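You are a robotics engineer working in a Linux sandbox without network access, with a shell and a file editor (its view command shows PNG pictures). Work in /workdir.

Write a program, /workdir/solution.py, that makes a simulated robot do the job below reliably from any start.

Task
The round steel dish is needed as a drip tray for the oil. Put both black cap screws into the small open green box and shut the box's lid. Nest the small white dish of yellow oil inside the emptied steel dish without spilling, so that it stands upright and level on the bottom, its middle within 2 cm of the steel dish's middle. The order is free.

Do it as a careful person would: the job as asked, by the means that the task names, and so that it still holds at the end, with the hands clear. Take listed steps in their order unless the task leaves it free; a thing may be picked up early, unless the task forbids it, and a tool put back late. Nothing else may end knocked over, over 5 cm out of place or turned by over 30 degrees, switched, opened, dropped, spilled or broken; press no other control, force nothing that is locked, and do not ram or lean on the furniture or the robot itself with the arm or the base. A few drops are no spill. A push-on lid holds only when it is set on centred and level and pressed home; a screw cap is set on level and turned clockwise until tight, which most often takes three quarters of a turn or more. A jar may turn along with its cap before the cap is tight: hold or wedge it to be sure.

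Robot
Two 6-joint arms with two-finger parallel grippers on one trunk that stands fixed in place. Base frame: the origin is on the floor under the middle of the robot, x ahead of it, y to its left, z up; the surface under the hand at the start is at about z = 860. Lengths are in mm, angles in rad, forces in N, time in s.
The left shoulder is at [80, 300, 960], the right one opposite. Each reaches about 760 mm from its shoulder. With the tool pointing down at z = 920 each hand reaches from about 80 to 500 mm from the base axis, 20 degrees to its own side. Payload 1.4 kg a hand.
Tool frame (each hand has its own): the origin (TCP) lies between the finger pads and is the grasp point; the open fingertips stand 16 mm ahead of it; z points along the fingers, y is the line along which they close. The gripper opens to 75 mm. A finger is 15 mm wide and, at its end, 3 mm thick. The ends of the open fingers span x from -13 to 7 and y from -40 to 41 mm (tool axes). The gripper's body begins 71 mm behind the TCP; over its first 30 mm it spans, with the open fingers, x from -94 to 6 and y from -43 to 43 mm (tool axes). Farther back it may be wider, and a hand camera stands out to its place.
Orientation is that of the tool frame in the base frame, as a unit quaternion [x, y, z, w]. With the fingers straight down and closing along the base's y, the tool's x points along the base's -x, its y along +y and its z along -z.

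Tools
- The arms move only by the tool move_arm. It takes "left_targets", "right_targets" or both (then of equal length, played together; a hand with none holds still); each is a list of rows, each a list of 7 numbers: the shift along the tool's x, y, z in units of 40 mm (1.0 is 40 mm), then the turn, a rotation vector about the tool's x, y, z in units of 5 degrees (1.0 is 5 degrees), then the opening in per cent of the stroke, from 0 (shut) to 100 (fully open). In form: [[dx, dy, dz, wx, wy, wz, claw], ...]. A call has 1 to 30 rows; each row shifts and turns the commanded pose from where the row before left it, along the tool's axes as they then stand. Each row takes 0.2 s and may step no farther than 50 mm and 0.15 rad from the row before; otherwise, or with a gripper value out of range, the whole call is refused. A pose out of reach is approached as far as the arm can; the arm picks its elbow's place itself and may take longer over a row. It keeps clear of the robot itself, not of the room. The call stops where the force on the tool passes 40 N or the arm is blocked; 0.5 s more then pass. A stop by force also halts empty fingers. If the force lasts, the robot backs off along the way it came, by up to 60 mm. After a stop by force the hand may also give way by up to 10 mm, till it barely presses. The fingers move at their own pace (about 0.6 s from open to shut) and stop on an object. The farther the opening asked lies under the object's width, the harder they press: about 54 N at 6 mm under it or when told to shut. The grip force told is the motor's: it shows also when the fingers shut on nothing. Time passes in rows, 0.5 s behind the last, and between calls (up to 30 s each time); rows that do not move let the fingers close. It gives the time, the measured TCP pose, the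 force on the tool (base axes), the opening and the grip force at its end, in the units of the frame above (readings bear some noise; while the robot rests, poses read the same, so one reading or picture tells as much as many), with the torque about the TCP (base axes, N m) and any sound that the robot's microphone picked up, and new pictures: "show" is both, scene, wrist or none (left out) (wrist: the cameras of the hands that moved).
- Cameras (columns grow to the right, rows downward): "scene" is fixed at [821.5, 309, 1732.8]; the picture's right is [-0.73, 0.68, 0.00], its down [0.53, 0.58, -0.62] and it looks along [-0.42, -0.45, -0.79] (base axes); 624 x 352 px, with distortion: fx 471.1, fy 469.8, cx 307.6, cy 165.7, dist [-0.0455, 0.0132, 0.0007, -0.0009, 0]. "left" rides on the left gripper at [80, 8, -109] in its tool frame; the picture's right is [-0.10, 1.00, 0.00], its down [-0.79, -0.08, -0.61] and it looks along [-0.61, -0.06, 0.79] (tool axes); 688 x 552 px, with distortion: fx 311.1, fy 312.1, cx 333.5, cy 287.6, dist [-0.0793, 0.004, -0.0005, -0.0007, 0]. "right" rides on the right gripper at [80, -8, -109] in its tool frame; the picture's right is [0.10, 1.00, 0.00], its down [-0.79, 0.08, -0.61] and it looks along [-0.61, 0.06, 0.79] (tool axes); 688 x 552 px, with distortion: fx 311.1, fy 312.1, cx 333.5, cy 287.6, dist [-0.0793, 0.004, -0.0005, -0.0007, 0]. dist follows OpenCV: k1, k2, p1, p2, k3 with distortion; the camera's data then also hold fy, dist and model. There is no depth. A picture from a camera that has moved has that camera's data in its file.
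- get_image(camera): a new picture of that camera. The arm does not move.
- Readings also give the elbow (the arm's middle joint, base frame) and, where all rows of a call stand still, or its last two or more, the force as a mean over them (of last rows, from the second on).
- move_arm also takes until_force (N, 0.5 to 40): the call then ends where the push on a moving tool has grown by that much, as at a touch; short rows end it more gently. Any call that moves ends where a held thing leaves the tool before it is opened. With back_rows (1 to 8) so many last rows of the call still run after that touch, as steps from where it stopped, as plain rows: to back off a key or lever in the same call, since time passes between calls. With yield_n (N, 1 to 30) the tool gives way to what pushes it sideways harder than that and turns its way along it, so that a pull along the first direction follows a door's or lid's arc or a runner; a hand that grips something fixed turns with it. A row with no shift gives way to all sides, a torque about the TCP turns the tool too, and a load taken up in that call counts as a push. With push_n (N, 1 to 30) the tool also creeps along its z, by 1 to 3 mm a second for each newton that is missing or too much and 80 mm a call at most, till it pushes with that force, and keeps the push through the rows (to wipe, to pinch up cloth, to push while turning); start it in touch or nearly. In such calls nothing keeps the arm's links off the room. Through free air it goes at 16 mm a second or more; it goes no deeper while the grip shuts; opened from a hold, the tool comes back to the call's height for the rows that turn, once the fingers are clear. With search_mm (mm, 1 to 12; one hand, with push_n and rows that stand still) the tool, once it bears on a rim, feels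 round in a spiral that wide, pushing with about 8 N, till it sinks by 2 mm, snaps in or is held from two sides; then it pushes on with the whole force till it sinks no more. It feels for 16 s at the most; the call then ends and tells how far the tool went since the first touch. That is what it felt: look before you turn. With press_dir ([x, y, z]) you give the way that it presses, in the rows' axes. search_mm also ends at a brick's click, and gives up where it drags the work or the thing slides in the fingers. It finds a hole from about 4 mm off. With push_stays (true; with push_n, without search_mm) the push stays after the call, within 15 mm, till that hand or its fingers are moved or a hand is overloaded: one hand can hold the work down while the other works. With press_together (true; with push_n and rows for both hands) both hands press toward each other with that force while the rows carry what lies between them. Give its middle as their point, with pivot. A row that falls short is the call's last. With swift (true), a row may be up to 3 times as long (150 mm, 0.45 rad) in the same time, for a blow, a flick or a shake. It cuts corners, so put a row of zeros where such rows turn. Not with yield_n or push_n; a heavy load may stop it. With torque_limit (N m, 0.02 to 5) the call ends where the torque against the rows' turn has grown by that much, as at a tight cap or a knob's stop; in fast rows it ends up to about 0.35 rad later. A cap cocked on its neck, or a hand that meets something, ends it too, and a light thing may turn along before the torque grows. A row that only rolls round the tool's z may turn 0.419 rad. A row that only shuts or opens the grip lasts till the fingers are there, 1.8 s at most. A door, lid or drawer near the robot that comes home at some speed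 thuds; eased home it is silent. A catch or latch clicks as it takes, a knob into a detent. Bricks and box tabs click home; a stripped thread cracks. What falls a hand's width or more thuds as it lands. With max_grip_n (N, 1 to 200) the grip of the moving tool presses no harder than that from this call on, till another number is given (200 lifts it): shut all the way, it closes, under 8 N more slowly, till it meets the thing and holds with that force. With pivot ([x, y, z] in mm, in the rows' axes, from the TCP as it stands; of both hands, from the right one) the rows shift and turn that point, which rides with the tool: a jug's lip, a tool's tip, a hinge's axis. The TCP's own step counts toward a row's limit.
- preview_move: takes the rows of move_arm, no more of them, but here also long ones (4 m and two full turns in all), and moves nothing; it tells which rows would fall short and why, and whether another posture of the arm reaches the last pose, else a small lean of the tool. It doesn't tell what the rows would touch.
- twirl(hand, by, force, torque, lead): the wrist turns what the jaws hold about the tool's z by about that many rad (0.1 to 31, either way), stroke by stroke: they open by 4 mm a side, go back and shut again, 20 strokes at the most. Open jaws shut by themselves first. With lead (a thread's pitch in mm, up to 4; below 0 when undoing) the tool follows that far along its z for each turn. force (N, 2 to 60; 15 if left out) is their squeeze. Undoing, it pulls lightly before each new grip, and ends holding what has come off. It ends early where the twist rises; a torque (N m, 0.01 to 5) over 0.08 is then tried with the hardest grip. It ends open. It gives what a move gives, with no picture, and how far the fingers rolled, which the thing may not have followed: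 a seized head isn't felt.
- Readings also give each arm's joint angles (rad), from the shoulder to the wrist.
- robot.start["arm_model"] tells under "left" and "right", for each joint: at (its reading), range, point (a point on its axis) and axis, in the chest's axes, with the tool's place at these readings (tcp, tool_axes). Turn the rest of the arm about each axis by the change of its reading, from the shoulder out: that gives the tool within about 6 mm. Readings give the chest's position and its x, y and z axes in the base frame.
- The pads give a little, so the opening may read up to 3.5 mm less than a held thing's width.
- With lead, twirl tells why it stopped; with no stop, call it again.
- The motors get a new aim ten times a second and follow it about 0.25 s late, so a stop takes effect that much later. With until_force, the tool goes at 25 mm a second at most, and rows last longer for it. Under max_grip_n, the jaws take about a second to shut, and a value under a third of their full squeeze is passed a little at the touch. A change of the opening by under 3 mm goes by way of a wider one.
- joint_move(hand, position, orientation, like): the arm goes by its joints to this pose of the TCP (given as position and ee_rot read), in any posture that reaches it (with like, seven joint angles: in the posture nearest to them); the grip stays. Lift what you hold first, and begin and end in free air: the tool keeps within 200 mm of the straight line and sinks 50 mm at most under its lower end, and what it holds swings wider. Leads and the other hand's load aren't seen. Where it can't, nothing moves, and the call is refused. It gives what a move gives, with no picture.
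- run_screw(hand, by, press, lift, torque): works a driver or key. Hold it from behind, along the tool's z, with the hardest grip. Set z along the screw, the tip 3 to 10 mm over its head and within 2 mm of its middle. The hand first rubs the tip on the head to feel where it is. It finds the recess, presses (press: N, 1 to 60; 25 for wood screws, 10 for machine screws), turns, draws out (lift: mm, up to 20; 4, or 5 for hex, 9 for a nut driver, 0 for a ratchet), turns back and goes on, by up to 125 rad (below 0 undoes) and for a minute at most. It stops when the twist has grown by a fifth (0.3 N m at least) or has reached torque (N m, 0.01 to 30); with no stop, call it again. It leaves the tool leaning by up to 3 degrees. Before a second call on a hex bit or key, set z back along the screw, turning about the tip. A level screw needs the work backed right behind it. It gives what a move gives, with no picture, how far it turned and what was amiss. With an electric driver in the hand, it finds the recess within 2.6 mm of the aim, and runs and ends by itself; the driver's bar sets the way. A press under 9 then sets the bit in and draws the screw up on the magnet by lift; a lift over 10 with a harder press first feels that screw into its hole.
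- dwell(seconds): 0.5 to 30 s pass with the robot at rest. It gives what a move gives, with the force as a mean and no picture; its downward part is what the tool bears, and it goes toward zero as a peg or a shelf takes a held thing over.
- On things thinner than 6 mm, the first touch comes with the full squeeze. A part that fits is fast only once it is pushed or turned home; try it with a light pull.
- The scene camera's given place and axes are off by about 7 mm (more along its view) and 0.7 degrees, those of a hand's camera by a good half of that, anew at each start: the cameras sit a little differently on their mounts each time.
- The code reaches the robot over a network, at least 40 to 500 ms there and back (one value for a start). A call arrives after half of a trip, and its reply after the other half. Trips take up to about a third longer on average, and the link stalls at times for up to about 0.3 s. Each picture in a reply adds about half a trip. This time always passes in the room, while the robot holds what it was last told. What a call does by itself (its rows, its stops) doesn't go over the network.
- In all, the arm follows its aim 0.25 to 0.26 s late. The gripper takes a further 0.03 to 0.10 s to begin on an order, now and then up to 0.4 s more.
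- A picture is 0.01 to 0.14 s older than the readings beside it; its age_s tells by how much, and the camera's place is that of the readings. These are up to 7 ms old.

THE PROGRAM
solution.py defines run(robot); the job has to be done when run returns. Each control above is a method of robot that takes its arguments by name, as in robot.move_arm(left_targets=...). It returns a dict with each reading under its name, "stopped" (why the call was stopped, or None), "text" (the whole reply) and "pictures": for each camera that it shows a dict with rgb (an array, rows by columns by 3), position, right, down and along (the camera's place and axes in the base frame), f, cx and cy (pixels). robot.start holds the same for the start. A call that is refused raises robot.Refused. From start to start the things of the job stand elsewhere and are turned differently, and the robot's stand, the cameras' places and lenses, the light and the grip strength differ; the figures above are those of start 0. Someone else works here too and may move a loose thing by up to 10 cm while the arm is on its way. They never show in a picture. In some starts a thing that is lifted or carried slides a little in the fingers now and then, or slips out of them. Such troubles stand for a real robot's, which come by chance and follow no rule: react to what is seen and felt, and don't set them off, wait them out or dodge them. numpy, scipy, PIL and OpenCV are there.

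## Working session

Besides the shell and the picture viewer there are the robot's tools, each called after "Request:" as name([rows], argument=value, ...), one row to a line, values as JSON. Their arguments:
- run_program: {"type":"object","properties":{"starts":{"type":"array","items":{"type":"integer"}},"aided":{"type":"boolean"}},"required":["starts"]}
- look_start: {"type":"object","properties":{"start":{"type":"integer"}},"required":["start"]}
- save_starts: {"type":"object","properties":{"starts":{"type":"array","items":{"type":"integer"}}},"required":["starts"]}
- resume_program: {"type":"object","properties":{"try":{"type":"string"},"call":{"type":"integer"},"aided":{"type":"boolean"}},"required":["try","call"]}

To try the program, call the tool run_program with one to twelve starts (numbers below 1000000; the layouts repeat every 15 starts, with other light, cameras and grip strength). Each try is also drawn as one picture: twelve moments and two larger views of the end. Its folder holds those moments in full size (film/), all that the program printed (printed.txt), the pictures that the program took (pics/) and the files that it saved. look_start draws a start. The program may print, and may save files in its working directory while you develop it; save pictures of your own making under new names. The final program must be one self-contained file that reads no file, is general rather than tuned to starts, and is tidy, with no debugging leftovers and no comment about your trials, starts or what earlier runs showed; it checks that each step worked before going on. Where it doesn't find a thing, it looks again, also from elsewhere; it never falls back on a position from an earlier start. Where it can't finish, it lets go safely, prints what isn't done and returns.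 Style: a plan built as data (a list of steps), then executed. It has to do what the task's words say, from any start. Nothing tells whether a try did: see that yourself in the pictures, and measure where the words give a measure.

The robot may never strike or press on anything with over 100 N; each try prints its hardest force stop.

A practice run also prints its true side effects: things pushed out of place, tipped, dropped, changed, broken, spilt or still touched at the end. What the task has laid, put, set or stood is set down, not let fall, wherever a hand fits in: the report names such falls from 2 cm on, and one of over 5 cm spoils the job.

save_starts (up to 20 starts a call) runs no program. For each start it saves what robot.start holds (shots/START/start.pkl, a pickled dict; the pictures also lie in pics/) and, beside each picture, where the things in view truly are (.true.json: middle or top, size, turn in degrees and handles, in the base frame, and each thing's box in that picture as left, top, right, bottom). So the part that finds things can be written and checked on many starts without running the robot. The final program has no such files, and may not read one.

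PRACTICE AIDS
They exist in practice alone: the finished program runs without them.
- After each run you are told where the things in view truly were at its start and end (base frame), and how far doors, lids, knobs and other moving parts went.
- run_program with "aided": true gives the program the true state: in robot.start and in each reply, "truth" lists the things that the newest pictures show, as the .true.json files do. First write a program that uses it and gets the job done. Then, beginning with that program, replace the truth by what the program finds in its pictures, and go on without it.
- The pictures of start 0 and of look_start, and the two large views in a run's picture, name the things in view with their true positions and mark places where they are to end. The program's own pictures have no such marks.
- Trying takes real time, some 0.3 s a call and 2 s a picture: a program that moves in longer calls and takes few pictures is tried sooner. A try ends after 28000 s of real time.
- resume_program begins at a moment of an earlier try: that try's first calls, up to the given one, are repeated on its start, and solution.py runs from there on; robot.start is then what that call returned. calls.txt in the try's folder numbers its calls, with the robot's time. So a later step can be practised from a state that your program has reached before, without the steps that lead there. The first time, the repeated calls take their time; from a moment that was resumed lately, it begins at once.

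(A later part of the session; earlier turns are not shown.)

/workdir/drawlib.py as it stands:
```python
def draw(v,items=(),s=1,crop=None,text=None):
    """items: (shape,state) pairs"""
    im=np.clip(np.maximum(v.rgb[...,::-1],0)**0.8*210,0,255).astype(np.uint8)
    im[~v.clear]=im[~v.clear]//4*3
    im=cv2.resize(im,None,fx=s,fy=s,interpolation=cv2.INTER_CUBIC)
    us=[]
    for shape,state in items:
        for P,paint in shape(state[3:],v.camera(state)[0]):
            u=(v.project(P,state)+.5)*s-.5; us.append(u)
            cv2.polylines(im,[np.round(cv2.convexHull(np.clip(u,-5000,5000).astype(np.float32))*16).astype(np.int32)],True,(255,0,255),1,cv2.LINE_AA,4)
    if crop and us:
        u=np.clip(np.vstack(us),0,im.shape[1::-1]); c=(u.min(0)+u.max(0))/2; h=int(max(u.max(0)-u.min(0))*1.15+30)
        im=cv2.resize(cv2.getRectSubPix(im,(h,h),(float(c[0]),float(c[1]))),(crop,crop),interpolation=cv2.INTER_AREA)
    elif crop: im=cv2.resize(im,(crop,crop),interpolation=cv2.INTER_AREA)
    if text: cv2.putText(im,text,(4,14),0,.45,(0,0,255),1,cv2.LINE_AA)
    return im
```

Request:
run_program(starts=[300,301,302,303,304,305,306,307,308,309,310,311])

```text
start 300: the program ran to its end; ended at 199 s after 85 calls; force stops 0; side effects: none; picture: runs/038_start300/film.png
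truly, at the start (base frame, mm): cap screw middle [530.0, 25.0, 890.0], turned -90.0 degrees; cap screw middle [530.0, -25.0, 890.0], turned -90.0 degrees; cap screw box lid middle [534.0, -339.0, 941.0], turned to 120.0 degrees (shut 0.0, open 150.0); dish of linseed oil middle [500.0, 144.0, 875.0], turned -85.0 degrees; parts dish top [530.0, 0.0, 874.0], turned -90.0 degrees; cap screw box middle [562.0, -306.0, 887.0], turned -41.0 degrees; button middle [706.0, -350.0, 884.0], slid to -0.0 (shut 0.0, open 2.0); lock washer box lid middle [703.0, 249.0, 903.0], turned to -0.0 degrees (shut 0.0, open 150.0); lock washer box middle [705.0, 249.0, 881.0], turned -100.0 degrees; wood moisture meter middle [725.0, -350.0, 872.0], turned -90.0 degrees; steel parts dish middle [530.0, 0.0, 881.0], turned -90.0 degrees; taper plug box middle [743.0, 144.0, 887.0], turned -91.0 degrees; taper plug box lid middle [745.0, 144.0, 914.0], turned to -0.0 degrees (shut 0.0, open 150.0); parts scale tare button middle [689.0, -565.0, 879.0], slid to -0.0 (shut 0.0, open 2.0); parts scale middle [775.0, -510.0, 869.0], turned -90.0 degrees
truly, at the end (base frame, mm): cap screw box top [563.0, -306.0, 862.0], turned -41.0 degrees; cap screw box lid middle [564.0, -305.0, 915.0], turned to -0.0 degrees (shut 0.0, open 150.0); dish of linseed oil middle [534.0, 1.0, 889.0], turned -76.0 degrees; parts dish top [530.0, 0.0, 874.0], turned -90.0 degrees; cap screw box middle [563.0, -306.0, 887.0], turned -41.0 degrees; lock washer box lid middle [703.0, 249.0, 903.0], turned to -0.0 degrees (shut 0.0, open 150.0); lock washer box middle [705.0, 249.0, 881.0], turned -100.0 degrees; button middle [706.0, -350.0, 884.0], slid to -0.0 (shut 0.0, open 2.0); steel parts dish middle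 [530.0, 0.0, 881.0], turned -90.0 degrees; wood moisture meter middle [725.0, -350.0, 872.0], turned -90.0 degrees; taper plug box lid middle [745.0, 144.0, 914.0], turned to -0.0 degrees (shut 0.0, open 150.0); taper plug box middle [743.0, 144.0, 887.0], turned -91.0 degrees; parts scale tare button middle [689.0, -565.0, 879.0], slid to -0.0 (shut 0.0, open 2.0)
truly, parts that move: cap screw box lid turns from 0 (shut) to 150 (open) degrees: 120 at the start, -0 to 120 on the way, -0 at the end; button slides from 0 (shut) to 2 (open) mm: -0 at the start, -0 to -0 on the way, -0 at the end; lock washer box lid turns from 0 (shut) to 150 (open) degrees: -0 at the start, -0 to -0 on the way, -0 at the end; taper plug box lid turns from 0 (shut) to 150 (open) degrees: -0 at the start, -0 to -0 on the way, -0 at the end; parts scale tare button slides from 0 (shut) to 2 (open) mm: -0 at the start, -0 to -0 on the way, -0 at the end; clamp arm turns from 0 (shut) to 90 (open) degrees: -0 at the start, -0 to -0 on the way, -0 at the end; clamp lever turns from 0 (shut) to 40 (open) degrees: -0 at the start, -0 to -0 on the way, -0 at the end
All steps are done.

start 301: the program ran to its end; ended at 178 s after 85 calls; force stops 0; side effects: none; picture: runs/038_start301/film.png
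truly, at the start (base frame, mm): cap screw middle [580.0, -25.0, 890.0], turned -90.0 degrees; cap screw box top [520.0, -284.0, 862.0], turned -124.0 degrees; cap screw middle [580.0, -75.0, 890.0], turned -90.0 degrees; cap screw box lid middle [484.0, -260.0, 941.0], turned to 120.0 degrees (shut 0.0, open 150.0); dish of linseed oil middle [543.0, 115.0, 875.0], turned 62.0 degrees; parts dish top [580.0, -50.0, 874.0], turned -90.0 degrees; cap screw box middle [520.0, -284.0, 887.0], turned -124.0 degrees; steel parts dish middle [580.0, -50.0, 881.0], turned -90.0 degrees; lock washer box lid middle [753.0, 199.0, 903.0], turned to -0.0 degrees (shut 0.0, open 150.0); lock washer box middle [755.0, 199.0, 881.0], turned -100.0 degrees; taper plug box middle [793.0, 94.0, 887.0], turned -91.0 degrees; taper plug box lid middle [795.0, 94.0, 914.0], turned to -0.0 degrees (shut 0.0, open 150.0)
truly, at the end (base frame, mm): cap screw box top [520.0, -284.0, 862.0], turned -124.0 degrees; cap screw box lid middle [522.0, -285.0, 915.0], turned to -0.0 degrees (shut 0.0, open 150.0); dish of linseed oil middle [583.0, -52.0, 889.0], turned 66.0 degrees; parts dish top [580.0, -50.0, 874.0], turned -90.0 degrees; cap screw box middle [520.0, -284.0, 887.0], turned -124.0 degrees; steel parts dish middle [580.0, -50.0, 881.0], turned -90.0 degrees; lock washer box lid middle [753.0, 199.0, 903.0], turned to -0.0 degrees (shut 0.0, open 150.0); lock washer box middle [755.0, 199.0, 881.0], turned -100.0 degrees; button middle [756.0, -400.0, 884.0], slid to -0.0 (shut 0.0, open 2.0); wood moisture meter middle [775.0, -400.0, 872.0], turned -90.0 degrees
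truly, parts that move: cap screw box lid turns from 0 (shut) to 150 (open) degrees: 120 at the start, -0 to 120 on the way, -0 at the end; lock washer box lid turns from 0 (shut) to 150 (open) degrees: -0 at the start, -0 to -0 on the way, -0 at the end; taper plug box lid turns from 0 (shut) to 150 (open) degrees: -0 at the start, -0 to -0 on the way, -0 at the end; button slides from 0 (shut) to 2 (open) mm: -0 at the start, -0 to -0 on the way, -0 at the end; clamp arm turns from 0 (shut) to 90 (open) degrees: -0 at the start, -0 to -0 on the way, -0 at the end; clamp lever turns from 0 (shut) to 40 (open) degrees: -0 at the start, -0 to -0 on the way, -0 at the end; parts scale tare button slides from 0 (shut) to 2 (open) mm: -0 at the start, -0 to -0 on the way, -0 at the end
All steps are done.

start 302: the program ran to its end; ended at 187 s after 83 calls; force stops 0; side effects: none; picture: runs/038_start302/film.png
truly, at the start (base frame, mm): cap screw middle [580.0, -25.0, 890.0], turned -90.0 degrees; cap screw middle [580.0, -75.0, 890.0], turned -90.0 degrees; cap screw box lid middle [655.0, -380.0, 941.0], turned to 120.0 degrees (shut 0.0, open 150.0); dish of linseed oil middle [541.0, 118.0, 875.0], turned -74.0 degrees; parts dish top [580.0, -50.0, 874.0], turned -90.0 degrees; cap screw box middle [624.0, -350.0, 887.0], turned 46.0 degrees; steel parts dish middle [580.0, -50.0, 881.0], turned -90.0 degrees; lock washer box lid middle [753.0, 199.0, 903.0], turned to -0.0 degrees (shut 0.0, open 150.0); lock washer box middle [755.0, 199.0, 881.0], turned -100.0 degrees; button middle [756.0, -400.0, 884.0], slid to -0.0 (shut 0.0, open 2.0); wood moisture meter middle [775.0, -400.0, 872.0], turned -90.0 degrees; taper plug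 box middle [793.0, 94.0, 887.0], turned -91.0 degrees; taper plug box lid middle [795.0, 94.0, 914.0], turned to -0.0 degrees (shut 0.0, open 150.0)
truly, at the end (base frame, mm): cap screw box top [628.0, -350.0, 862.0], turned 47.0 degrees; cap screw box lid middle [626.0, -348.0, 915.0], turned to -0.0 degrees (shut 0.0, open 150.0); dish of linseed oil middle [582.0, -52.0, 889.0], turned -73.0 degrees; parts dish top [580.0, -50.0, 874.0], turned -90.0 degrees; cap screw box middle [628.0, -350.0, 887.0], turned 47.0 degrees; steel parts dish middle [580.0, -50.0, 881.0], turned -90.0 degrees; lock washer box lid middle [753.0, 199.0, 903.0], turned to -0.0 degrees (shut 0.0, open 150.0); button middle [756.0, -400.0, 884.0], slid to -0.0 (shut 0.0, open 2.0); lock washer box middle [755.0, 199.0, 881.0], turned -100.0 degrees; wood moisture meter middle [775.0, -400.0, 872.0], turned -90.0 degrees
truly, parts that move: cap screw box lid turns from 0 (shut) to 150 (open) degrees: 120 at the start, -0 to 120.2 on the way, -0 at the end; lock washer box lid turns from 0 (shut) to 150 (open) degrees: -0 at the start, -0 to -0 on the way, -0 at the end; button slides from 0 (shut) to 2 (open) mm: -0 at the start, -0 to -0 on the way, -0 at the end; taper plug box lid turns from 0 (shut) to 150 (open) degrees: -0 at the start, -0 to -0 on the way, -0 at the end; clamp arm turns from 0 (shut) to 90 (open) degrees: -0 at the start, -0 to -0 on the way, -0 at the end; clamp lever turns from 0 (shut) to 40 (open) degrees: -0 at the start, -0 to -0 on the way, -0 at the end; parts scale tare button slides from 0 (shut) to 2 (open) mm: -0 at the start, -0 to -0 on the way, -0 at the end
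All steps are done.

start 303: the program ran to its end; ended at 189 s after 83 calls; force stops 0; side effects: none; picture: runs/038_start303/film.png
truly, at the start (base frame, mm): cap screw middle [530.0, -25.0, 890.0], turned -90.0 degrees; cap screw box top [556.0, -238.0, 862.0], turned 83.0 degrees; cap screw middle [530.0, -75.0, 890.0], turned -90.0 degrees; cap screw box lid middle [599.0, -243.0, 941.0], turned to 120.0 degrees (shut 0.0, open 150.0); dish of linseed oil middle [435.0, 261.0, 875.0], turned 46.0 degrees; parts dish top [530.0, -50.0, 874.0], turned -90.0 degrees; cap screw box middle [556.0, -238.0, 887.0], turned 83.0 degrees; steel parts dish middle [530.0, -50.0, 881.0], turned -90.0 degrees; wood moisture meter middle [725.0, -400.0, 872.0], turned -90.0 degrees; lock washer box lid middle [703.0, 199.0, 903.0], turned to -0.0 degrees (shut 0.0, open 150.0); lock washer box middle [705.0, 199.0, 881.0], turned -100.0 degrees; parts scale tare button middle [689.0, -615.0, 879.0], slid to -0.0 (shut 0.0, open 2.0)
truly, at the end (base frame, mm): cap screw box top [559.0, -237.0, 862.0], turned 83.0 degrees; cap screw box lid middle [557.0, -237.0, 915.0], turned to -0.0 degrees (shut 0.0, open 150.0); dish of linseed oil middle [532.0, -52.0, 889.0], turned 50.0 degrees; parts dish top [530.0, -50.0, 874.0], turned -90.0 degrees; cap screw box middle [559.0, -237.0, 887.0], turned 83.0 degrees; steel parts dish middle [530.0, -50.0, 881.0], turned -90.0 degrees; lock washer box lid middle [703.0, 199.0, 903.0], turned to -0.0 degrees (shut 0.0, open 150.0); button middle [706.0, -400.0, 884.0], slid to -0.0 (shut 0.0, open 2.0); lock washer box middle [705.0, 199.0, 881.0], turned -100.0 degrees; wood moisture meter middle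 [725.0, -400.0, 872.0], turned -90.0 degrees; taper plug box lid middle [745.0, 94.0, 914.0], turned to -0.0 degrees (shut 0.0, open 150.0); taper plug box middle [743.0, 94.0, 887.0], turned -91.0 degrees
truly, parts that move: cap screw box lid turns from 0 (shut) to 150 (open) degrees: 120 at the start, -0 to 120 on the way, -0 at the end; lock washer box lid turns from 0 (shut) to 150 (open) degrees: -0 at the start, -0 to -0 on the way, -0 at the end; parts scale tare button slides from 0 (shut) to 2 (open) mm: -0 at the start, -0 to -0 on the way, -0 at the end; taper plug box lid turns from 0 (shut) to 150 (open) degrees: -0 at the start, -0 to -0 on the way, -0 at the end; clamp arm turns from 0 (shut) to 90 (open) degrees: -0 at the start, -0 to -0 on the way, -0 at the end; clamp lever turns from 0 (shut) to 40 (open) degrees: -0 at the start, -0 to -0 on the way, -0 at the end; button slides from 0 (shut) to 2 (open) mm: -0 at the start, -0 to -0 on the way, -0 at the end
All steps are done.

start 304: the program ran to its end; ended at 184 s after 94 calls; force stops 0; side effects: none; picture: runs/038_start304/film.png
truly, at the start (base frame, mm): cap screw middle [580.0, 25.0, 890.0], turned -90.0 degrees; cap screw box top [684.0, -193.0, 862.0], turned 113.0 degrees; cap screw middle [580.0, -25.0, 890.0], turned -90.0 degrees; cap screw box lid middle [724.0, -176.0, 941.0], turned to 120.0 degrees (shut 0.0, open 150.0); dish of linseed oil middle [485.0, 163.0, 875.0], turned 97.0 degrees; parts dish top [580.0, 0.0, 874.0], turned -90.0 degrees; cap screw box middle [684.0, -193.0, 887.0], turned 113.0 degrees; steel parts dish middle [580.0, 0.0, 881.0], turned -90.0 degrees; lock washer box lid middle [753.0, 249.0, 903.0], turned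 to -0.0 degrees (shut 0.0, open 150.0); lock washer box middle [755.0, 249.0, 881.0], turned -100.0 degrees; wood moisture meter middle [775.0, -350.0, 872.0], turned -90.0 degrees; taper plug box middle [793.0, 144.0, 887.0], turned -91.0 degrees; taper plug box lid middle [795.0, 144.0, 914.0], turned to -0.0 degrees (shut 0.0, open 150.0); parts scale tare button middle [739.0, -565.0, 879.0], slid to -0.0 (shut 0.0, open 2.0)
truly, at the end (base frame, mm): cap screw box top [683.0, -194.0, 862.0], turned 112.0 degrees; cap screw box lid middle [681.0, -195.0, 915.0], turned to -0.0 degrees (shut 0.0, open 150.0); dish of linseed oil middle [585.0, -2.0, 889.0], turned 103.0 degrees; parts dish top [580.0, 0.0, 874.0], turned -90.0 degrees; cap screw box middle [683.0, -194.0, 887.0], turned 112.0 degrees; steel parts dish middle [580.0, 0.0, 881.0], turned -90.0 degrees; lock washer box lid middle [753.0, 249.0, 903.0], turned to -0.0 degrees (shut 0.0, open 150.0); lock washer box middle [755.0, 249.0, 881.0], turned -100.0 degrees; wood moisture meter middle [775.0, -350.0, 872.0], turned -90.0 degrees; taper plug box lid middle [795.0, 144.0, 914.0], turned to -0.0 degrees (shut 0.0, open 150.0); taper plug box middle [793.0, 144.0, 887.0], turned -91.0 degrees
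truly, parts that move: cap screw box lid turns from 0 (shut) to 150 (open) degrees: 120 at the start, -0 to 120 on the way, -0 at the end; lock washer box lid turns from 0 (shut) to 150 (open) degrees: -0 at the start, -0 to -0 on the way, -0 at the end; taper plug box lid turns from 0 (shut) to 150 (open) degrees: -0 at the start, -0 to -0 on the way, -0 at the end; parts scale tare button slides from 0 (shut) to 2 (open) mm: -0 at the start, -0 to -0 on the way, -0 at the end; clamp arm turns from 0 (shut) to 90 (open) degrees: -0 at the start, -0 to -0 on the way, -0 at the end; clamp lever turns from 0 (shut) to 40 (open) degrees: -0 at the start, -0 to -0 on the way, -0 at the end; button slides from 0 (shut) to 2 (open) mm: -0 at the start, -0 to -0 on the way, -0 at the end
All steps are done.

start 305: the program ran to its end; ended at 178 s after 85 calls; force stops 0; side effects: none; picture: runs/038_start305/film.png
truly, at the start (base frame, mm): cap screw middle [580.0, -25.0, 890.0], turned -90.0 degrees; cap screw box top [542.0, -290.0, 862.0], turned -167.0 degrees; cap screw middle [580.0, -75.0, 890.0], turned -90.0 degrees; cap screw box lid middle [532.0, -248.0, 941.0], turned to 120.0 degrees (shut 0.0, open 150.0); dish of linseed oil middle [625.0, 128.0, 875.0], turned 30.0 degrees; parts dish top [580.0, -50.0, 874.0], turned -90.0 degrees; cap screw box middle [542.0, -290.0, 887.0], turned -167.0 degrees; steel parts dish middle [580.0, -50.0, 881.0], turned -90.0 degrees; lock washer box lid middle [753.0, 199.0, 903.0], turned to -0.0 degrees (shut 0.0, open 150.0); lock washer box middle [755.0, 199.0, 881.0], turned -100.0 degrees; wood moisture meter middle [775.0, -400.0, 872.0], turned -90.0 degrees; taper plug box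 middle [793.0, 94.0, 887.0], turned -91.0 degrees; taper plug box lid middle [795.0, 94.0, 914.0], turned to -0.0 degrees (shut 0.0, open 150.0)
truly, at the end (base frame, mm): cap screw box top [543.0, -290.0, 862.0], turned -168.0 degrees; cap screw box lid middle [543.0, -292.0, 915.0], turned to -0.0 degrees (shut 0.0, open 150.0); dish of linseed oil middle [581.0, -51.0, 889.0], turned 33.0 degrees; parts dish top [580.0, -50.0, 874.0], turned -90.0 degrees; cap screw box middle [543.0, -290.0, 887.0], turned -168.0 degrees; steel parts dish middle [580.0, -50.0, 881.0], turned -90.0 degrees; lock washer box lid middle [753.0, 199.0, 903.0], turned to -0.0 degrees (shut 0.0, open 150.0); button middle [756.0, -400.0, 884.0], slid to -0.0 (shut 0.0, open 2.0); lock washer box middle [755.0, 199.0, 881.0], turned -100.0 degrees; wood moisture meter middle [775.0, -400.0, 872.0], turned -90.0 degrees
truly, parts that move: cap screw box lid turns from 0 (shut) to 150 (open) degrees: 120 at the start, -0 to 122.3 on the way, -0 at the end; lock washer box lid turns from 0 (shut) to 150 (open) degrees: -0 at the start, -0 to -0 on the way, -0 at the end; taper plug box lid turns from 0 (shut) to 150 (open) degrees: -0 at the start, -0 to -0 on the way, -0 at the end; clamp arm turns from 0 (shut) to 90 (open) degrees: -0 at the start, -0 to -0 on the way, -0 at the end; clamp lever turns from 0 (shut) to 40 (open) degrees: -0 at the start, -0 to -0 on the way, -0 at the end; button slides from 0 (shut) to 2 (open) mm: -0 at the start, -0 to -0 on the way, -0 at the end; parts scale tare button slides from 0 (shut) to 2 (open) mm: -0 at the start, -0 to -0 on the way, -0 at the end
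All steps are done.

start 306: the program ran to its end; ended at 208 s after 93 calls; force stops 0; side effects: none; picture: runs/038_start306/film.png
truly, at the start (base frame, mm): cap screw middle [530.0, -75.0, 890.0], turned -90.0 degrees; cap screw box top [682.0, -243.0, 862.0], turned -179.0 degrees; cap screw middle [530.0, -125.0, 890.0], turned -90.0 degrees; cap screw box lid middle [681.0, -200.0, 941.0], turned to 120.0 degrees (shut 0.0, open 150.0); dish of linseed oil middle [511.0, 176.0, 875.0], turned 117.0 degrees; parts dish top [530.0, -100.0, 874.0], turned -90.0 degrees; steel parts dish middle [530.0, -100.0, 881.0], turned -90.0 degrees; cap screw box middle [682.0, -243.0, 887.0], turned -179.0 degrees; lock washer box lid middle [703.0, 149.0, 903.0], turned to -0.0 degrees (shut 0.0, open 150.0); lock washer box middle [705.0, 149.0, 881.0], turned -100.0 degrees; button middle [706.0, -450.0, 884.0], slid to -0.0 (shut 0.0, open 2.0); wood moisture meter middle [725.0, -450.0, 872.0], turned -90.0 degrees; screw bag middle [851.0, 267.0, 871.0], turned -90.0 degrees; taper plug box middle [743.0, 44.0, 887.0], turned -91.0 degrees; taper plug box lid middle [745.0, 44.0, 914.0], turned to -0.0 degrees (shut 0.0, open 150.0)
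truly, at the end (base frame, mm): cap screw box top [682.0, -243.0, 862.0], turned -179.0 degrees; cap screw box lid middle [682.0, -245.0, 915.0], turned to -0.0 degrees (shut 0.0, open 150.0); dish of linseed oil middle [531.0, -101.0, 889.0], turned 118.0 degrees; parts dish top [530.0, -100.0, 874.0], turned -90.0 degrees; steel parts dish middle [530.0, -100.0, 881.0], turned -90.0 degrees; cap screw box middle [682.0, -243.0, 887.0], turned -179.0 degrees; lock washer box lid middle [703.0, 149.0, 903.0], turned to -0.0 degrees (shut 0.0, open 150.0); button middle [706.0, -450.0, 884.0], slid to -0.0 (shut 0.0, open 2.0); lock washer box middle [705.0, 149.0, 881.0], turned -100.0 degrees; wood moisture meter middle [725.0, -450.0, 872.0], turned -90.0 degrees
truly, parts that move: cap screw box lid turns from 0 (shut) to 150 (open) degrees: 120 at the start, -0 to 128.2 on the way, -0 at the end; lock washer box lid turns from 0 (shut) to 150 (open) degrees: -0 at the start, -0 to -0 on the way, -0 at the end; button slides from 0 (shut) to 2 (open) mm: -0 at the start, -0 to -0 on the way, -0 at the end; taper plug box lid turns from 0 (shut) to 150 (open) degrees: -0 at the start, -0 to -0 on the way, -0 at the end; clamp arm turns from 0 (shut) to 90 (open) degrees: -0 at the start, -0 to -0 on the way, -0 at the end; clamp lever turns from 0 (shut) to 40 (open) degrees: -0 at the start, -0 to -0 on the way, -0 at the end
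nest_bowl: the bowl cannot be taken so that it stays level
All steps are done.

start 307: the program ran to its end; ended at 188 s after 83 calls; force stops 0; side effects: none; picture: runs/038_start307/film.png
truly, at the start (base frame, mm): cap screw middle [530.0, -75.0, 890.0], turned -90.0 degrees; cap screw box top [509.0, -405.0, 862.0], turned 148.0 degrees; cap screw middle [530.0, -125.0, 890.0], turned -90.0 degrees; cap screw box lid middle [532.0, -368.0, 941.0], turned to 120.0 degrees (shut 0.0, open 150.0); dish of linseed oil middle [560.0, 122.0, 875.0], turned -106.0 degrees; parts dish top [530.0, -100.0, 874.0], turned -90.0 degrees; cap screw box middle [509.0, -405.0, 887.0], turned 148.0 degrees; steel parts dish middle [530.0, -100.0, 881.0], turned -90.0 degrees; lock washer box lid middle [703.0, 149.0, 903.0], turned to -0.0 degrees (shut 0.0, open 150.0); button middle [706.0, -450.0, 884.0], slid to -0.0 (shut 0.0, open 2.0); lock washer box middle [705.0, 149.0, 881.0], turned -100.0 degrees; wood moisture meter middle [725.0, -450.0, 872.0], turned -90.0 degrees; screw bag middle [851.0, 267.0, 871.0], turned -90.0 degrees; taper plug box middle [743.0, 44.0, 887.0], turned -91.0 degrees; taper plug box lid middle [745.0, 44.0, 914.0], turned to -0.0 degrees (shut 0.0, open 150.0)
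truly, at the end (base frame, mm): cap screw box top [508.0, -405.0, 862.0], turned 147.0 degrees; cap screw box lid middle [507.0, -407.0, 915.0], turned to -0.0 degrees (shut 0.0, open 150.0); dish of linseed oil middle [532.0, -99.0, 889.0], turned -103.0 degrees; parts dish top [530.0, -100.0, 874.0], turned -90.0 degrees; cap screw box middle [508.0, -405.0, 887.0], turned 147.0 degrees; steel parts dish middle [530.0, -100.0, 881.0], turned -90.0 degrees; lock washer box lid middle [703.0, 149.0, 903.0], turned to -0.0 degrees (shut 0.0, open 150.0); button middle [706.0, -450.0, 884.0], slid to -0.0 (shut 0.0, open 2.0); lock washer box middle [705.0, 149.0, 881.0], turned -100.0 degrees; wood moisture meter middle [725.0, -450.0, 872.0], turned -90.0 degrees
truly, parts that move: cap screw box lid turns from 0 (shut) to 150 (open) degrees: 120 at the start, -0 to 120 on the way, -0 at the end; lock washer box lid turns from 0 (shut) to 150 (open) degrees: -0 at the start, -0 to -0 on the way, -0 at the end; button slides from 0 (shut) to 2 (open) mm: -0 at the start, -0 to -0 on the way, -0 at the end; taper plug box lid turns from 0 (shut) to 150 (open) degrees: -0 at the start, -0 to -0 on the way, -0 at the end; clamp arm turns from 0 (shut) to 90 (open) degrees: -0 at the start, -0 to -0 on the way, -0 at the end; clamp lever turns from 0 (shut) to 40 (open) degrees: -0 at the start, -0 to -0 on the way, -0 at the end; parts scale tare button slides from 0 (shut) to 2 (open) mm: -0 at the start, -0 to -0 on the way, -0 at the end
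All steps are done.

start 308: the program ran to its end; ended at 172 s after 79 calls; force stops 0; side effects: none; picture: runs/038_start308/film.png
truly, at the start (base frame, mm): cap screw middle [580.0, -25.0, 890.0], turned -90.0 degrees; cap screw box top [610.0, -268.0, 862.0], turned -27.0 degrees; cap screw middle [580.0, -75.0, 890.0], turned -90.0 degrees; cap screw box lid middle [591.0, -307.0, 941.0], turned to 120.0 degrees (shut 0.0, open 150.0); dish of linseed oil middle [457.0, 117.0, 875.0], turned 173.0 degrees; parts dish top [580.0, -50.0, 874.0], turned -90.0 degrees; cap screw box middle [610.0, -268.0, 887.0], turned -27.0 degrees; steel parts dish middle [580.0, -50.0, 881.0], turned -90.0 degrees; lock washer box lid middle [753.0, 199.0, 903.0], turned to -0.0 degrees (shut 0.0, open 150.0); button middle [756.0, -400.0, 884.0], slid to -0.0 (shut 0.0, open 2.0); lock washer box middle [755.0, 199.0, 881.0], turned -100.0 degrees; wood moisture meter middle [775.0, -400.0, 872.0], turned -90.0 degrees; taper plug box middle [793.0, 94.0, 887.0], turned -91.0 degrees; taper plug box lid middle [795.0, 94.0, 914.0], turned to -0.0 degrees (shut 0.0, open 150.0)
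truly, at the end (base frame, mm): cap screw box top [610.0, -267.0, 862.0], turned -26.0 degrees; cap screw box lid middle [611.0, -265.0, 915.0], turned to -0.0 degrees (shut 0.0, open 150.0); dish of linseed oil middle [584.0, -50.0, 889.0], turned 177.0 degrees; parts dish top [580.0, -50.0, 874.0], turned -90.0 degrees; cap screw box middle [610.0, -267.0, 887.0], turned -26.0 degrees; steel parts dish middle [580.0, -50.0, 881.0], turned -90.0 degrees; lock washer box lid middle [753.0, 199.0, 903.0], turned to -0.0 degrees (shut 0.0, open 150.0); button middle [756.0, -400.0, 884.0], slid to -0.0 (shut 0.0, open 2.0); lock washer box middle [755.0, 199.0, 881.0], turned -100.0 degrees; wood moisture meter middle [775.0, -400.0, 872.0], turned -90.0 degrees
truly, parts that move: cap screw box lid turns from 0 (shut) to 150 (open) degrees: 120 at the start, -0 to 127 on the way, -0 at the end; lock washer box lid turns from 0 (shut) to 150 (open) degrees: -0 at the start, -0 to -0 on the way, -0 at the end; button slides from 0 (shut) to 2 (open) mm: -0 at the start, -0 to -0 on the way, -0 at the end; taper plug box lid turns from 0 (shut) to 150 (open) degrees: -0 at the start, -0 to -0 on the way, -0 at the end; clamp arm turns from 0 (shut) to 90 (open) degrees: -0 at the start, -0 to -0 on the way, -0 at the end; clamp lever turns from 0 (shut) to 40 (open) degrees: -0 at the start, -0 to -0 on the way, -0 at the end; parts scale tare button slides from 0 (shut) to 2 (open) mm: -0 at the start, -0 to -0 on the way, -0 at the end
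All steps are done.

start 309: the program ran to its end; ended at 184 s after 94 calls; force stops 0; side effects: none; picture: runs/038_start309/film.png
truly, at the start (base frame, mm): cap screw middle [580.0, -75.0, 890.0], turned -90.0 degrees; cap screw box top [713.0, -343.0, 862.0], turned -89.0 degrees; cap screw middle [580.0, -125.0, 890.0], turned -90.0 degrees; cap screw box lid middle [670.0, -343.0, 941.0], turned to 120.0 degrees (shut 0.0, open 150.0); dish of linseed oil middle [610.0, 62.0, 875.0], turned 6.0 degrees; parts dish top [580.0, -100.0, 874.0], turned -90.0 degrees; steel parts dish middle [580.0, -100.0, 881.0], turned -90.0 degrees; cap screw box middle [713.0, -343.0, 887.0], turned -89.0 degrees; lock washer box lid middle [753.0, 149.0, 903.0], turned to -0.0 degrees (shut 0.0, open 150.0); lock washer box middle [755.0, 149.0, 881.0], turned -100.0 degrees; button middle [756.0, -450.0, 884.0], slid to -0.0 (shut 0.0, open 2.0); wood moisture meter middle [775.0, -450.0, 872.0], turned -90.0 degrees
truly, at the end (base frame, mm): cap screw box top [729.0, -343.0, 862.0], turned -86.0 degrees; cap screw box lid middle [731.0, -343.0, 915.0], turned to -0.0 degrees (shut 0.0, open 150.0); dish of linseed oil middle [583.0, -103.0, 889.0], turned 11.0 degrees; parts dish top [580.0, -100.0, 874.0], turned -90.0 degrees; steel parts dish middle [580.0, -100.0, 881.0], turned -90.0 degrees; cap screw box middle [729.0, -343.0, 887.0], turned -86.0 degrees; lock washer box lid middle [753.0, 149.0, 903.0], turned to -0.0 degrees (shut 0.0, open 150.0); button middle [756.0, -450.0, 884.0], slid to -0.0 (shut 0.0, open 2.0); lock washer box middle [755.0, 149.0, 881.0], turned -100.0 degrees; wood moisture meter middle [775.0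, -450.0, 872.0], turned -90.0 degrees
truly, parts that move: cap screw box lid turns from 0 (shut) to 150 (open) degrees: 120 at the start, -0 to 130 on the way, -0 at the end; lock washer box lid turns from 0 (shut) to 150 (open) degrees: -0 at the start, -0 to -0 on the way, -0 at the end; button slides from 0 (shut) to 2 (open) mm: -0 at the start, -0 to -0 on the way, -0 at the end; taper plug box lid turns from 0 (shut) to 150 (open) degrees: -0 at the start, -0 to -0 on the way, -0 at the end; clamp arm turns from 0 (shut) to 90 (open) degrees: -0 at the start, -0 to -0 on the way, -0 at the end; clamp lever turns from 0 (shut) to 40 (open) degrees: -0 at the start, -0 to -0 on the way, -0 at the end; parts scale tare button slides from 0 (shut) to 2 (open) mm: -0 at the start, -0 to -0 on the way, -0 at the end
All steps are done.

start 310: the program ran to its end; ended at 206 s after 91 calls; force stops 0; side effects: none; picture: runs/038_start310/film.png
truly, at the start (base frame, mm): cap screw middle [580.0, -25.0, 890.0], turned -90.0 degrees; cap screw box top [565.0, -344.0, 862.0], turned 52.0 degrees; cap screw middle [580.0, -75.0, 890.0], turned -90.0 degrees; cap screw box lid middle [599.0, -371.0, 941.0], turned to 120.0 degrees (shut 0.0, open 150.0); dish of linseed oil middle [493.0, 254.0, 875.0], turned 97.0 degrees; parts dish top [580.0, -50.0, 874.0], turned -90.0 degrees; cap screw box middle [565.0, -344.0, 887.0], turned 52.0 degrees; steel parts dish middle [580.0, -50.0, 881.0], turned -90.0 degrees; lock washer box lid middle [753.0, 199.0, 903.0], turned to -0.0 degrees (shut 0.0, open 150.0); lock washer box middle [755.0, 199.0, 881.0], turned -100.0 degrees; button middle [756.0, -400.0, 884.0], slid to -0.0 (shut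 0.0, open 2.0); wood moisture meter middle [775.0, -400.0, 872.0], turned -90.0 degrees; taper plug box middle [793.0, 94.0, 887.0], turned -91.0 degrees; taper plug box lid middle [795.0, 94.0, 914.0], turned to -0.0 degrees (shut 0.0, open 150.0)
truly, at the end (base frame, mm): cap screw box top [565.0, -344.0, 862.0], turned 52.0 degrees; cap screw box lid middle [564.0, -342.0, 915.0], turned to -0.0 degrees (shut 0.0, open 150.0); dish of linseed oil middle [584.0, -56.0, 889.0], turned 100.0 degrees; parts dish top [580.0, -50.0, 874.0], turned -90.0 degrees; cap screw box middle [565.0, -344.0, 887.0], turned 52.0 degrees; steel parts dish middle [580.0, -50.0, 881.0], turned -90.0 degrees; lock washer box lid middle [753.0, 199.0, 903.0], turned to -0.0 degrees (shut 0.0, open 150.0); button middle [756.0, -400.0, 884.0], slid to -0.0 (shut 0.0, open 2.0); lock washer box middle [755.0, 199.0, 881.0], turned -100.0 degrees; wood moisture meter middle [775.0, -400.0, 872.0], turned -90.0 degrees
truly, parts that move: cap screw box lid turns from 0 (shut) to 150 (open) degrees: 120 at the start, -0 to 120.1 on the way, -0 at the end; lock washer box lid turns from 0 (shut) to 150 (open) degrees: -0 at the start, -0 to -0 on the way, -0 at the end; button slides from 0 (shut) to 2 (open) mm: -0 at the start, -0 to -0 on the way, -0 at the end; taper plug box lid turns from 0 (shut) to 150 (open) degrees: -0 at the start, -0 to -0 on the way, -0 at the end; clamp arm turns from 0 (shut) to 90 (open) degrees: -0 at the start, -0 to -0 on the way, -0 at the end; clamp lever turns from 0 (shut) to 40 (open) degrees: -0 at the start, -0 to -0 on the way, -0 at the end; parts scale tare button slides from 0 (shut) to 2 (open) mm: -0 at the start, -0 to -0 on the way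, -0 at the end
nest_bowl: the bowl cannot be taken so that it stays level
All steps are done.

start 311: the program ran to its end; ended at 226 s after 89 calls; force stops 0; side effects: none; picture: runs/038_start311/film.png
truly, at the start (base frame, mm): cap screw middle [480.0, -25.0, 890.0], turned -90.0 degrees; cap screw box top [558.0, -242.0, 862.0], turned -163.0 degrees; cap screw middle [480.0, -75.0, 890.0], turned -90.0 degrees; cap screw box lid middle [545.0, -201.0, 941.0], turned to 120.0 degrees (shut 0.0, open 150.0); dish of linseed oil middle [543.0, 207.0, 875.0], turned -57.0 degrees; parts dish top [480.0, -50.0, 874.0], turned -90.0 degrees; cap screw box middle [558.0, -242.0, 887.0], turned -163.0 degrees; steel parts dish middle [480.0, -50.0, 881.0], turned -90.0 degrees; lock washer box lid middle [653.0, 199.0, 903.0], turned to -0.0 degrees (shut 0.0, open 150.0); button middle [656.0, -400.0, 884.0], slid to -0.0 (shut 0.0, open 2.0); lock washer box middle [655.0, 199.0, 881.0], turned -100.0 degrees; wood moisture meter middle [675.0, -400.0, 872.0], turned -90.0 degrees; taper plug box middle [693.0, 94.0, 887.0], turned -91.0 degrees; taper plug box lid middle [695.0, 94.0, 914.0], turned to -0.0 degrees (shut 0.0, open 150.0); screw bag middle [801.0, 317.0, 871.0], turned -90.0 degrees; parts scale tare button middle [639.0, -615.0, 879.0], slid to -0.0 (shut 0.0, open 2.0)
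truly, at the end (base frame, mm): cap screw box top [558.0, -242.0, 862.0], turned -163.0 degrees; cap screw box lid middle [559.0, -244.0, 915.0], turned to -0.0 degrees (shut 0.0, open 150.0); dish of linseed oil middle [482.0, -49.0, 889.0], turned -52.0 degrees; parts dish top [480.0, -50.0, 874.0], turned -90.0 degrees; cap screw box middle [558.0, -242.0, 887.0], turned -163.0 degrees; steel parts dish middle [480.0, -50.0, 881.0], turned -90.0 degrees; lock washer box lid middle [653.0, 199.0, 903.0], turned to -0.0 degrees (shut 0.0, open 150.0); lock washer box middle [655.0, 199.0, 881.0], turned -100.0 degrees; button middle [656.0, -400.0, 884.0], slid to -0.0 (shut 0.0, open 2.0); wood moisture meter middle [675.0, -400.0, 872.0], turned -90.0 degrees; taper plug box lid middle [695.0, 94.0, 914.0], turned to -0.0 degrees (shut 0.0, open 150.0); taper plug box middle [693.0, 94.0, 887.0], turned -91.0 degrees; screw bag middle [801.0, 317.0, 871.0], turned -90.0 degrees; parts scale tare button middle [639.0, -615.0, 879.0], slid to -0.0 (shut 0.0, open 2.0); rusty cup brush middle [804.0, 198.0, 898.0], turned 160.0 degrees; parts scale middle [725.0, -560.0, 869.0], turned -90.0 degrees
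truly, parts that move: cap screw box lid turns from 0 (shut) to 150 (open) degrees: 120 at the start, -0 to 120.1 on the way, -0 at the end; lock washer box lid turns from 0 (shut) to 150 (open) degrees: -0 at the start, -0 to -0 on the way, -0 at the end; button slides from 0 (shut) to 2 (open) mm: -0 at the start, -0 to -0 on the way, -0 at the end; taper plug box lid turns from 0 (shut) to 150 (open) degrees: -0 at the start, -0 to -0 on the way, -0 at the end; parts scale tare button slides from 0 (shut) to 2 (open) mm: -0 at the start, -0 to -0 on the way, -0 at the end; clamp arm turns from 0 (shut) to 90 (open) degrees: -0 at the start, -0 to -0 on the way, -0 at the end; clamp lever turns from 0 (shut) to 40 (open) degrees: -0 at the start, -0 to -0 on the way, -0 at the end
All steps are done.
```

```bash
cd /workdir && cmp solution.py final_v3.py && ls runs | tail -13 && ls runs/038_start306 runs/038_start306/film runs/038_start306/pics | head -90 && cut -c1-170 runs/038_start306/calls.txt | tail -45
```

```text
037_start282
038_start300
038_start301
038_start302
038_start303
038_start304
038_start305
038_start306
038_start307
038_start308
038_start309
038_start310
038_start311
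runs/038_start306:
calls.txt
film
film.png
pics
printed.txt
solution.py

runs/038_start306/film:
00_0s.png
01_11s.png
02_31s.png
03_42s.png
04_58s.png
05_76s.png
06_88s.png
07_122s.png
08_137s.png
09_157s.png
10_187s.png
11_208s.png

runs/038_start306/pics:
000_left.json
000_left.png
000_right.json
000_right.png
000_scene.json
000_scene.png
003_scene.json
003_scene.png
006_right.json
006_right.png
009_right.json
009_right.png
019_right.json
019_right.png
022_right.json
022_right.png
030_right.json
030_right.png
032_right.json
032_right.png
035_right.json
035_right.png
043_right.json
043_right.png
046_right.json
046_right.png
054_right.json
054_right.png
055_right.json
055_right.png
059_right.json
059_right.png
066_right.json
066_right.png
069_right.json
069_right.png
076_right.json
076_right.png
080_left.json
080_left.png
083_left.json
083_left.png
085_left.json
085_left.png
088_left.json
088_left.png
090_left.json
090_left.png
093_left.json
093_left.png
095_left.json
095_left.png
107_left.json
107_left.png
116_left.json
116_left.png
49 110.2 s move_arm
50 113.8 s move_arm
51 114.1 s get_image
52 121.8 s move_arm
53 122.0 s get_image
54 123.3 s move_arm
55 125.1 s move_arm
56 128.8 s move_arm
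57 130.2 s move_arm
58 132.7 s move_arm
59 132.9 s get_image
60 137.2 s move_arm
61 142.2 s move_arm
62 142.4 s get_image
63 147.3 s move_arm
64 147.5 s get_image
65 152.7 s move_arm
66 152.9 s get_image
67 157.4 s move_arm
68 157.6 s get_image
69 162.9 s move_arm
70 163.1 s get_image
71 167.1 s move_arm
72 167.3 s get_image
73 168.8 s move_arm
74 169.0 s get_image
75 171.4 s move_arm
76 172.9 s move_arm
77 174.2 s move_arm
78 175.8 s move_arm
79 177.2 s move_arm
80 178.3 s move_arm
81 181.8 s move_arm
82 184.1 s move_arm
83 187.5 s move_arm
84 187.7 s get_image
85 189.6 s move_arm
86 190.5 s move_arm
87 192.9 s move_arm
88 194.6 s move_arm
89 196.0 s move_arm
90 198.1 s move_arm
91 202.7 s move_arm
92 202.9 s get_image
93 208.2 s move_arm
```

View /workdir/runs/038_start306/film.png

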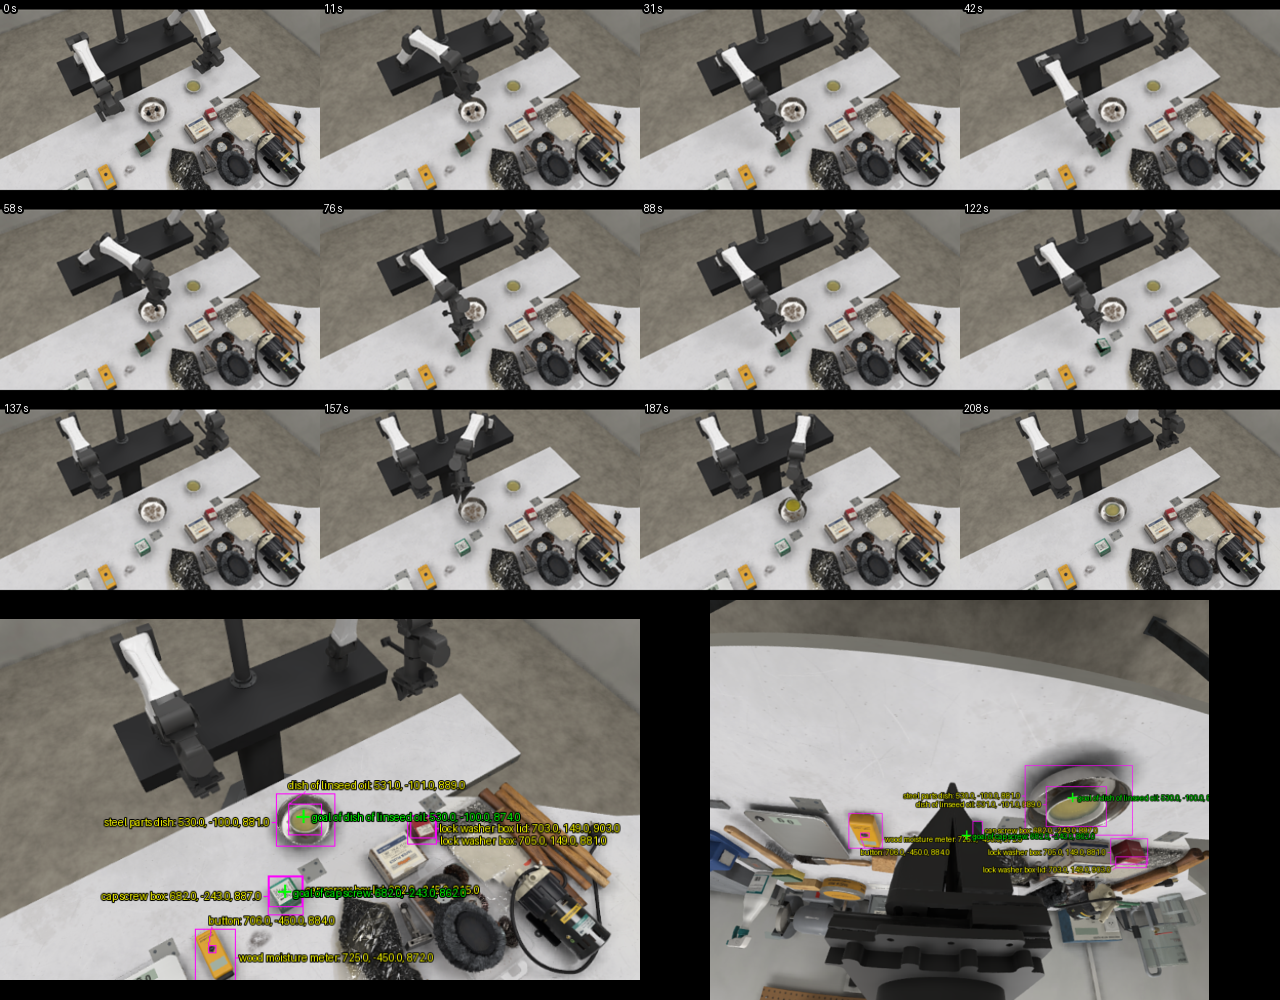

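```bash
cd /workdir && cat devhooks.py | head -80; cat runs/038_start306/pics/085_left.json; ls runs/038_start310/pics | grep left.png; cut -c1-170 runs/038_start310/calls.txt | tail -36 | tr '\n' ';'
```

```text
# ---------------------------------------------------------------- DEV HOOKS (not in the final program)
import pickle as _pk, os as _os, traceback as _tb
exec(open('/workdir/drawlib.py').read())
np.set_printoptions(suppress=True, precision=1, linewidth=200, legacy='1.25')
_LOG = open('dbg.txt', 'w'); _N = [0]; _REC = []; _TRUTH = {}
def dbg(*a):
    print(*a, file=_LOG, flush=True)
class _Robot:
    def __init__(s, r):
        s._r = r; s.start = dict(r.start); s.start['pictures'] = {c: (r.start.get('pictures') or {}).get(c) or r.get_image(camera=c)['pictures'][c] for c in ('scene', 'left', 'right')}; s.Refused = r.Refused; s.n = 0; s.note(r.start)
    def note(s, reply):
        T = {}
        for t in reply.get('truth', []) or []:
            if 'centre' in t: T.setdefault(t['name'], []).append(t)
        _TRUTH.update(T); return T
    def __getattr__(s, k):
        f = getattr(s._r, k)
        def g(**kw):
            reply = f(**kw); s.n += 1; s.note(reply)
            if k == 'move_arm':
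                for side in ('left', 'right'):
                    rows = kw.get(side + '_targets')
                    if rows:
                        txt = reply['text']; snd = [l for l in txt.split('\n') if 'sound' in l.lower() or 'heard' in l.lower()]
                        dbg(f"#{s.n} t{reply['time_s']:.1f} {side[0]} {len(rows)}r {np.linalg.norm(np.array(rows)[:,:3].sum(0))*40:.1f}mm ->", np.array(reply[side + '_position']),
                            'F', np.array(reply[side + '_ft_force']), 'w', reply[side + '_grip_width'], reply['stopped'] or '', *snd)
            return reply
        return g
_look = Hand.look
def _look2(self, *a, **k):
    v = _look(self, *a, **k); _N[0] += 1; v.number = _N[0]
    _pk.dump(dict(rgb=v.rgb.astype(np.float16), clear=np.packbits(v.clear), **{k: getattr(v, k) for k in ('lens', 'eye', 'axes', 'pivot', 'close', 'level', 'level_spread')},
                  pose=self.read_pose(), width=self.width, side=self.side, truth=dict(_TRUTH)), open(f'v{_N[0]:02d}.pkl', 'wb'))
    cv2.imwrite(f'v{_N[0]:02d}.jpg', draw(v, text=f'{_N[0]}'))
    return v
Hand.look = _look2
def _show(v, items):
    n = getattr(v, 'number', 0); v.items = getattr(v, 'items', []) + items
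    cv2.imwrite(f'v{n:02d}.jpg', draw(v, v.items, text=f'{n}'))
def _wrap(name, shape):
    f = globals()[name]
    def g(view, *a, **k):
        r = f(view, *a, **k); fits = r if isinstance(r, list) else [r] if r else []
        sh = shape(*a, **k)
        dbg(f"  v{getattr(view, 'number', 0)} {name}", *[f"lv {np.degrees(x.state[:2])} {x.state[2]:.1f} n {x.state[3:5]} {np.degrees(x.state[5:])} m{x.match:.2f}/{x.count}" for x in fits] or ['NONE'])
        _show(view, [(sh, x.state) for x in fits])
        return r
    globals()[name] = g
_wrap('find_steel', lambda *a, **k: steel_shape); _wrap('find_bowl', lambda *a, **k: bowl_shape); _wrap('find_box', lambda *a, **k: box_shape)
_find_screws = find_screws
def find_screws(view, floor, wanted, likely):
    r = _find_screws(view, floor, wanted, likely)
    dbg(f"  v{getattr(view, 'number', 0)} find_screws", *[f"lv {np.degrees(x.state[:2])} {x.state[2]:.1f} n {x.state[3:5]} {np.degrees(x.state[5:])} m{x.match:.2f}/{x.count} {s.rest.__name__}" for s in r for x in [s.fit]] or ['NONE'])
    _show(view, [((lambda n, e, s=s: screw_parts(s.foot, s.axis)), s.fit.state) for s in r])
    return r
def tr(*names):
    for n in names:
        for t in _TRUTH.get(n, []): dbg('   TRUE', n, t['centre'], t.get('yaw', ''), t.get('tilt', ''), t.get('now', ''))
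def _short(x): return np.array2string(np.asarray(x), precision=1)
def _plan(name):
    f = globals()[name]
    def g(hand, *a, **k):
        c = f(hand, *a, **k); p, R = c[-1]
        extra = ''
        if name == 'screw_seat': extra = 'fall %.1f' % (p[2] + (screw_points(*a[1]) @ R.T)[:, 2].min() - 862)
        dbg(' ', name, _short(p), 'tilt %.0f' % np.degrees(np.arccos(-R[2, 2])), 'q', _short(np.degrees(hand.joints(p, R)).round()), 'open', hand.opening, extra)
        return c
    globals()[name] = g
for _n in ('screw_grasp', 'screw_seat', 'lid_stroke', 'bowl_pinch'): _plan(_n)
_LAST = {}
_note = _Robot.note
def _note2(s, reply):
    T = _note(s, reply)
    for n in ('cap screw', 'cap screw box', 'cap screw box lid', 'dish of linseed oil', 'steel parts dish'):
        now = [(t['centre'], t.get('yaw', ''), t.get('tilt', ''), t.get('now', '')) for t in T.get(n, [])]
        for x in now:
            if x not in _LAST.get(n, []): dbg('   TRUE', n, *x)
        if now: _LAST[n] = (_LAST.get(n, []) + now)[-6:]
    return T
{"position": [452.3, -42.0, 994.9], "right": [0.7001, 0.7078, 0.0939], "down": [-0.1401, 0.0073, 0.9901], "along": [0.7001, -0.7064, 0.1043], "f": 311.1, "cx": 333.5, "cy": 287.6, "fy": 312.1, "dist": [-0.0793, 0.004, -0.0005, -0.0007, 0], "model": "radial", "age_s": 0.039}000_left.png
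083_left.png
085_left.png
088_left.png
090_left.png
093_left.png
095_left.png
106_left.png
114_left.png
56 130.0 s get_image;57 132.1 s move_arm;58 135.8 s move_arm;59 137.1 s move_arm;60 139.7 s move_arm;61 139.9 s get_image;62 143.8 s move_arm;63 148.1 s move_arm;64 148.3 s get_image;65 153.5 s move_arm;66 153.7 s get_image;67 159.1 s move_arm;68 159.3 s get_image;69 164.4 s move_arm;70 164.6 s get_image;71 168.1 s move_arm;72 168.3 s get_image;73 169.7 s move_arm;74 169.9 s get_image;75 172.5 s move_arm;76 173.8 s move_arm;77 175.1 s move_arm;78 176.6 s move_arm;79 177.7 s move_arm;80 182.0 s move_arm;81 184.4 s move_arm;82 187.7 s move_arm;83 187.9 s get_image;84 189.9 s move_arm;85 192.1 s move_arm;86 193.4 s move_arm;87 194.7 s move_arm;88 196.8 s move_arm;89 200.7 s move_arm;90 200.9 s get_image;91 206.0 s move_arm;
```

```bash
cd /workdir && python - <<'P'
import cv2,numpy as np
ims=[cv2.imread(f'runs/038_start306/pics/{n}_left.png') for n in ('080','083','085','088','090','093')]
ims=[cv2.resize(i,None,fx=0.7,fy=0.7,interpolation=cv2.INTER_AREA) for i in ims]
cv2.imwrite('pics/a.png',np.vstack([np.hstack(ims[:3]),np.hstack(ims[3:])]))
P
```

```text
(no output)
```

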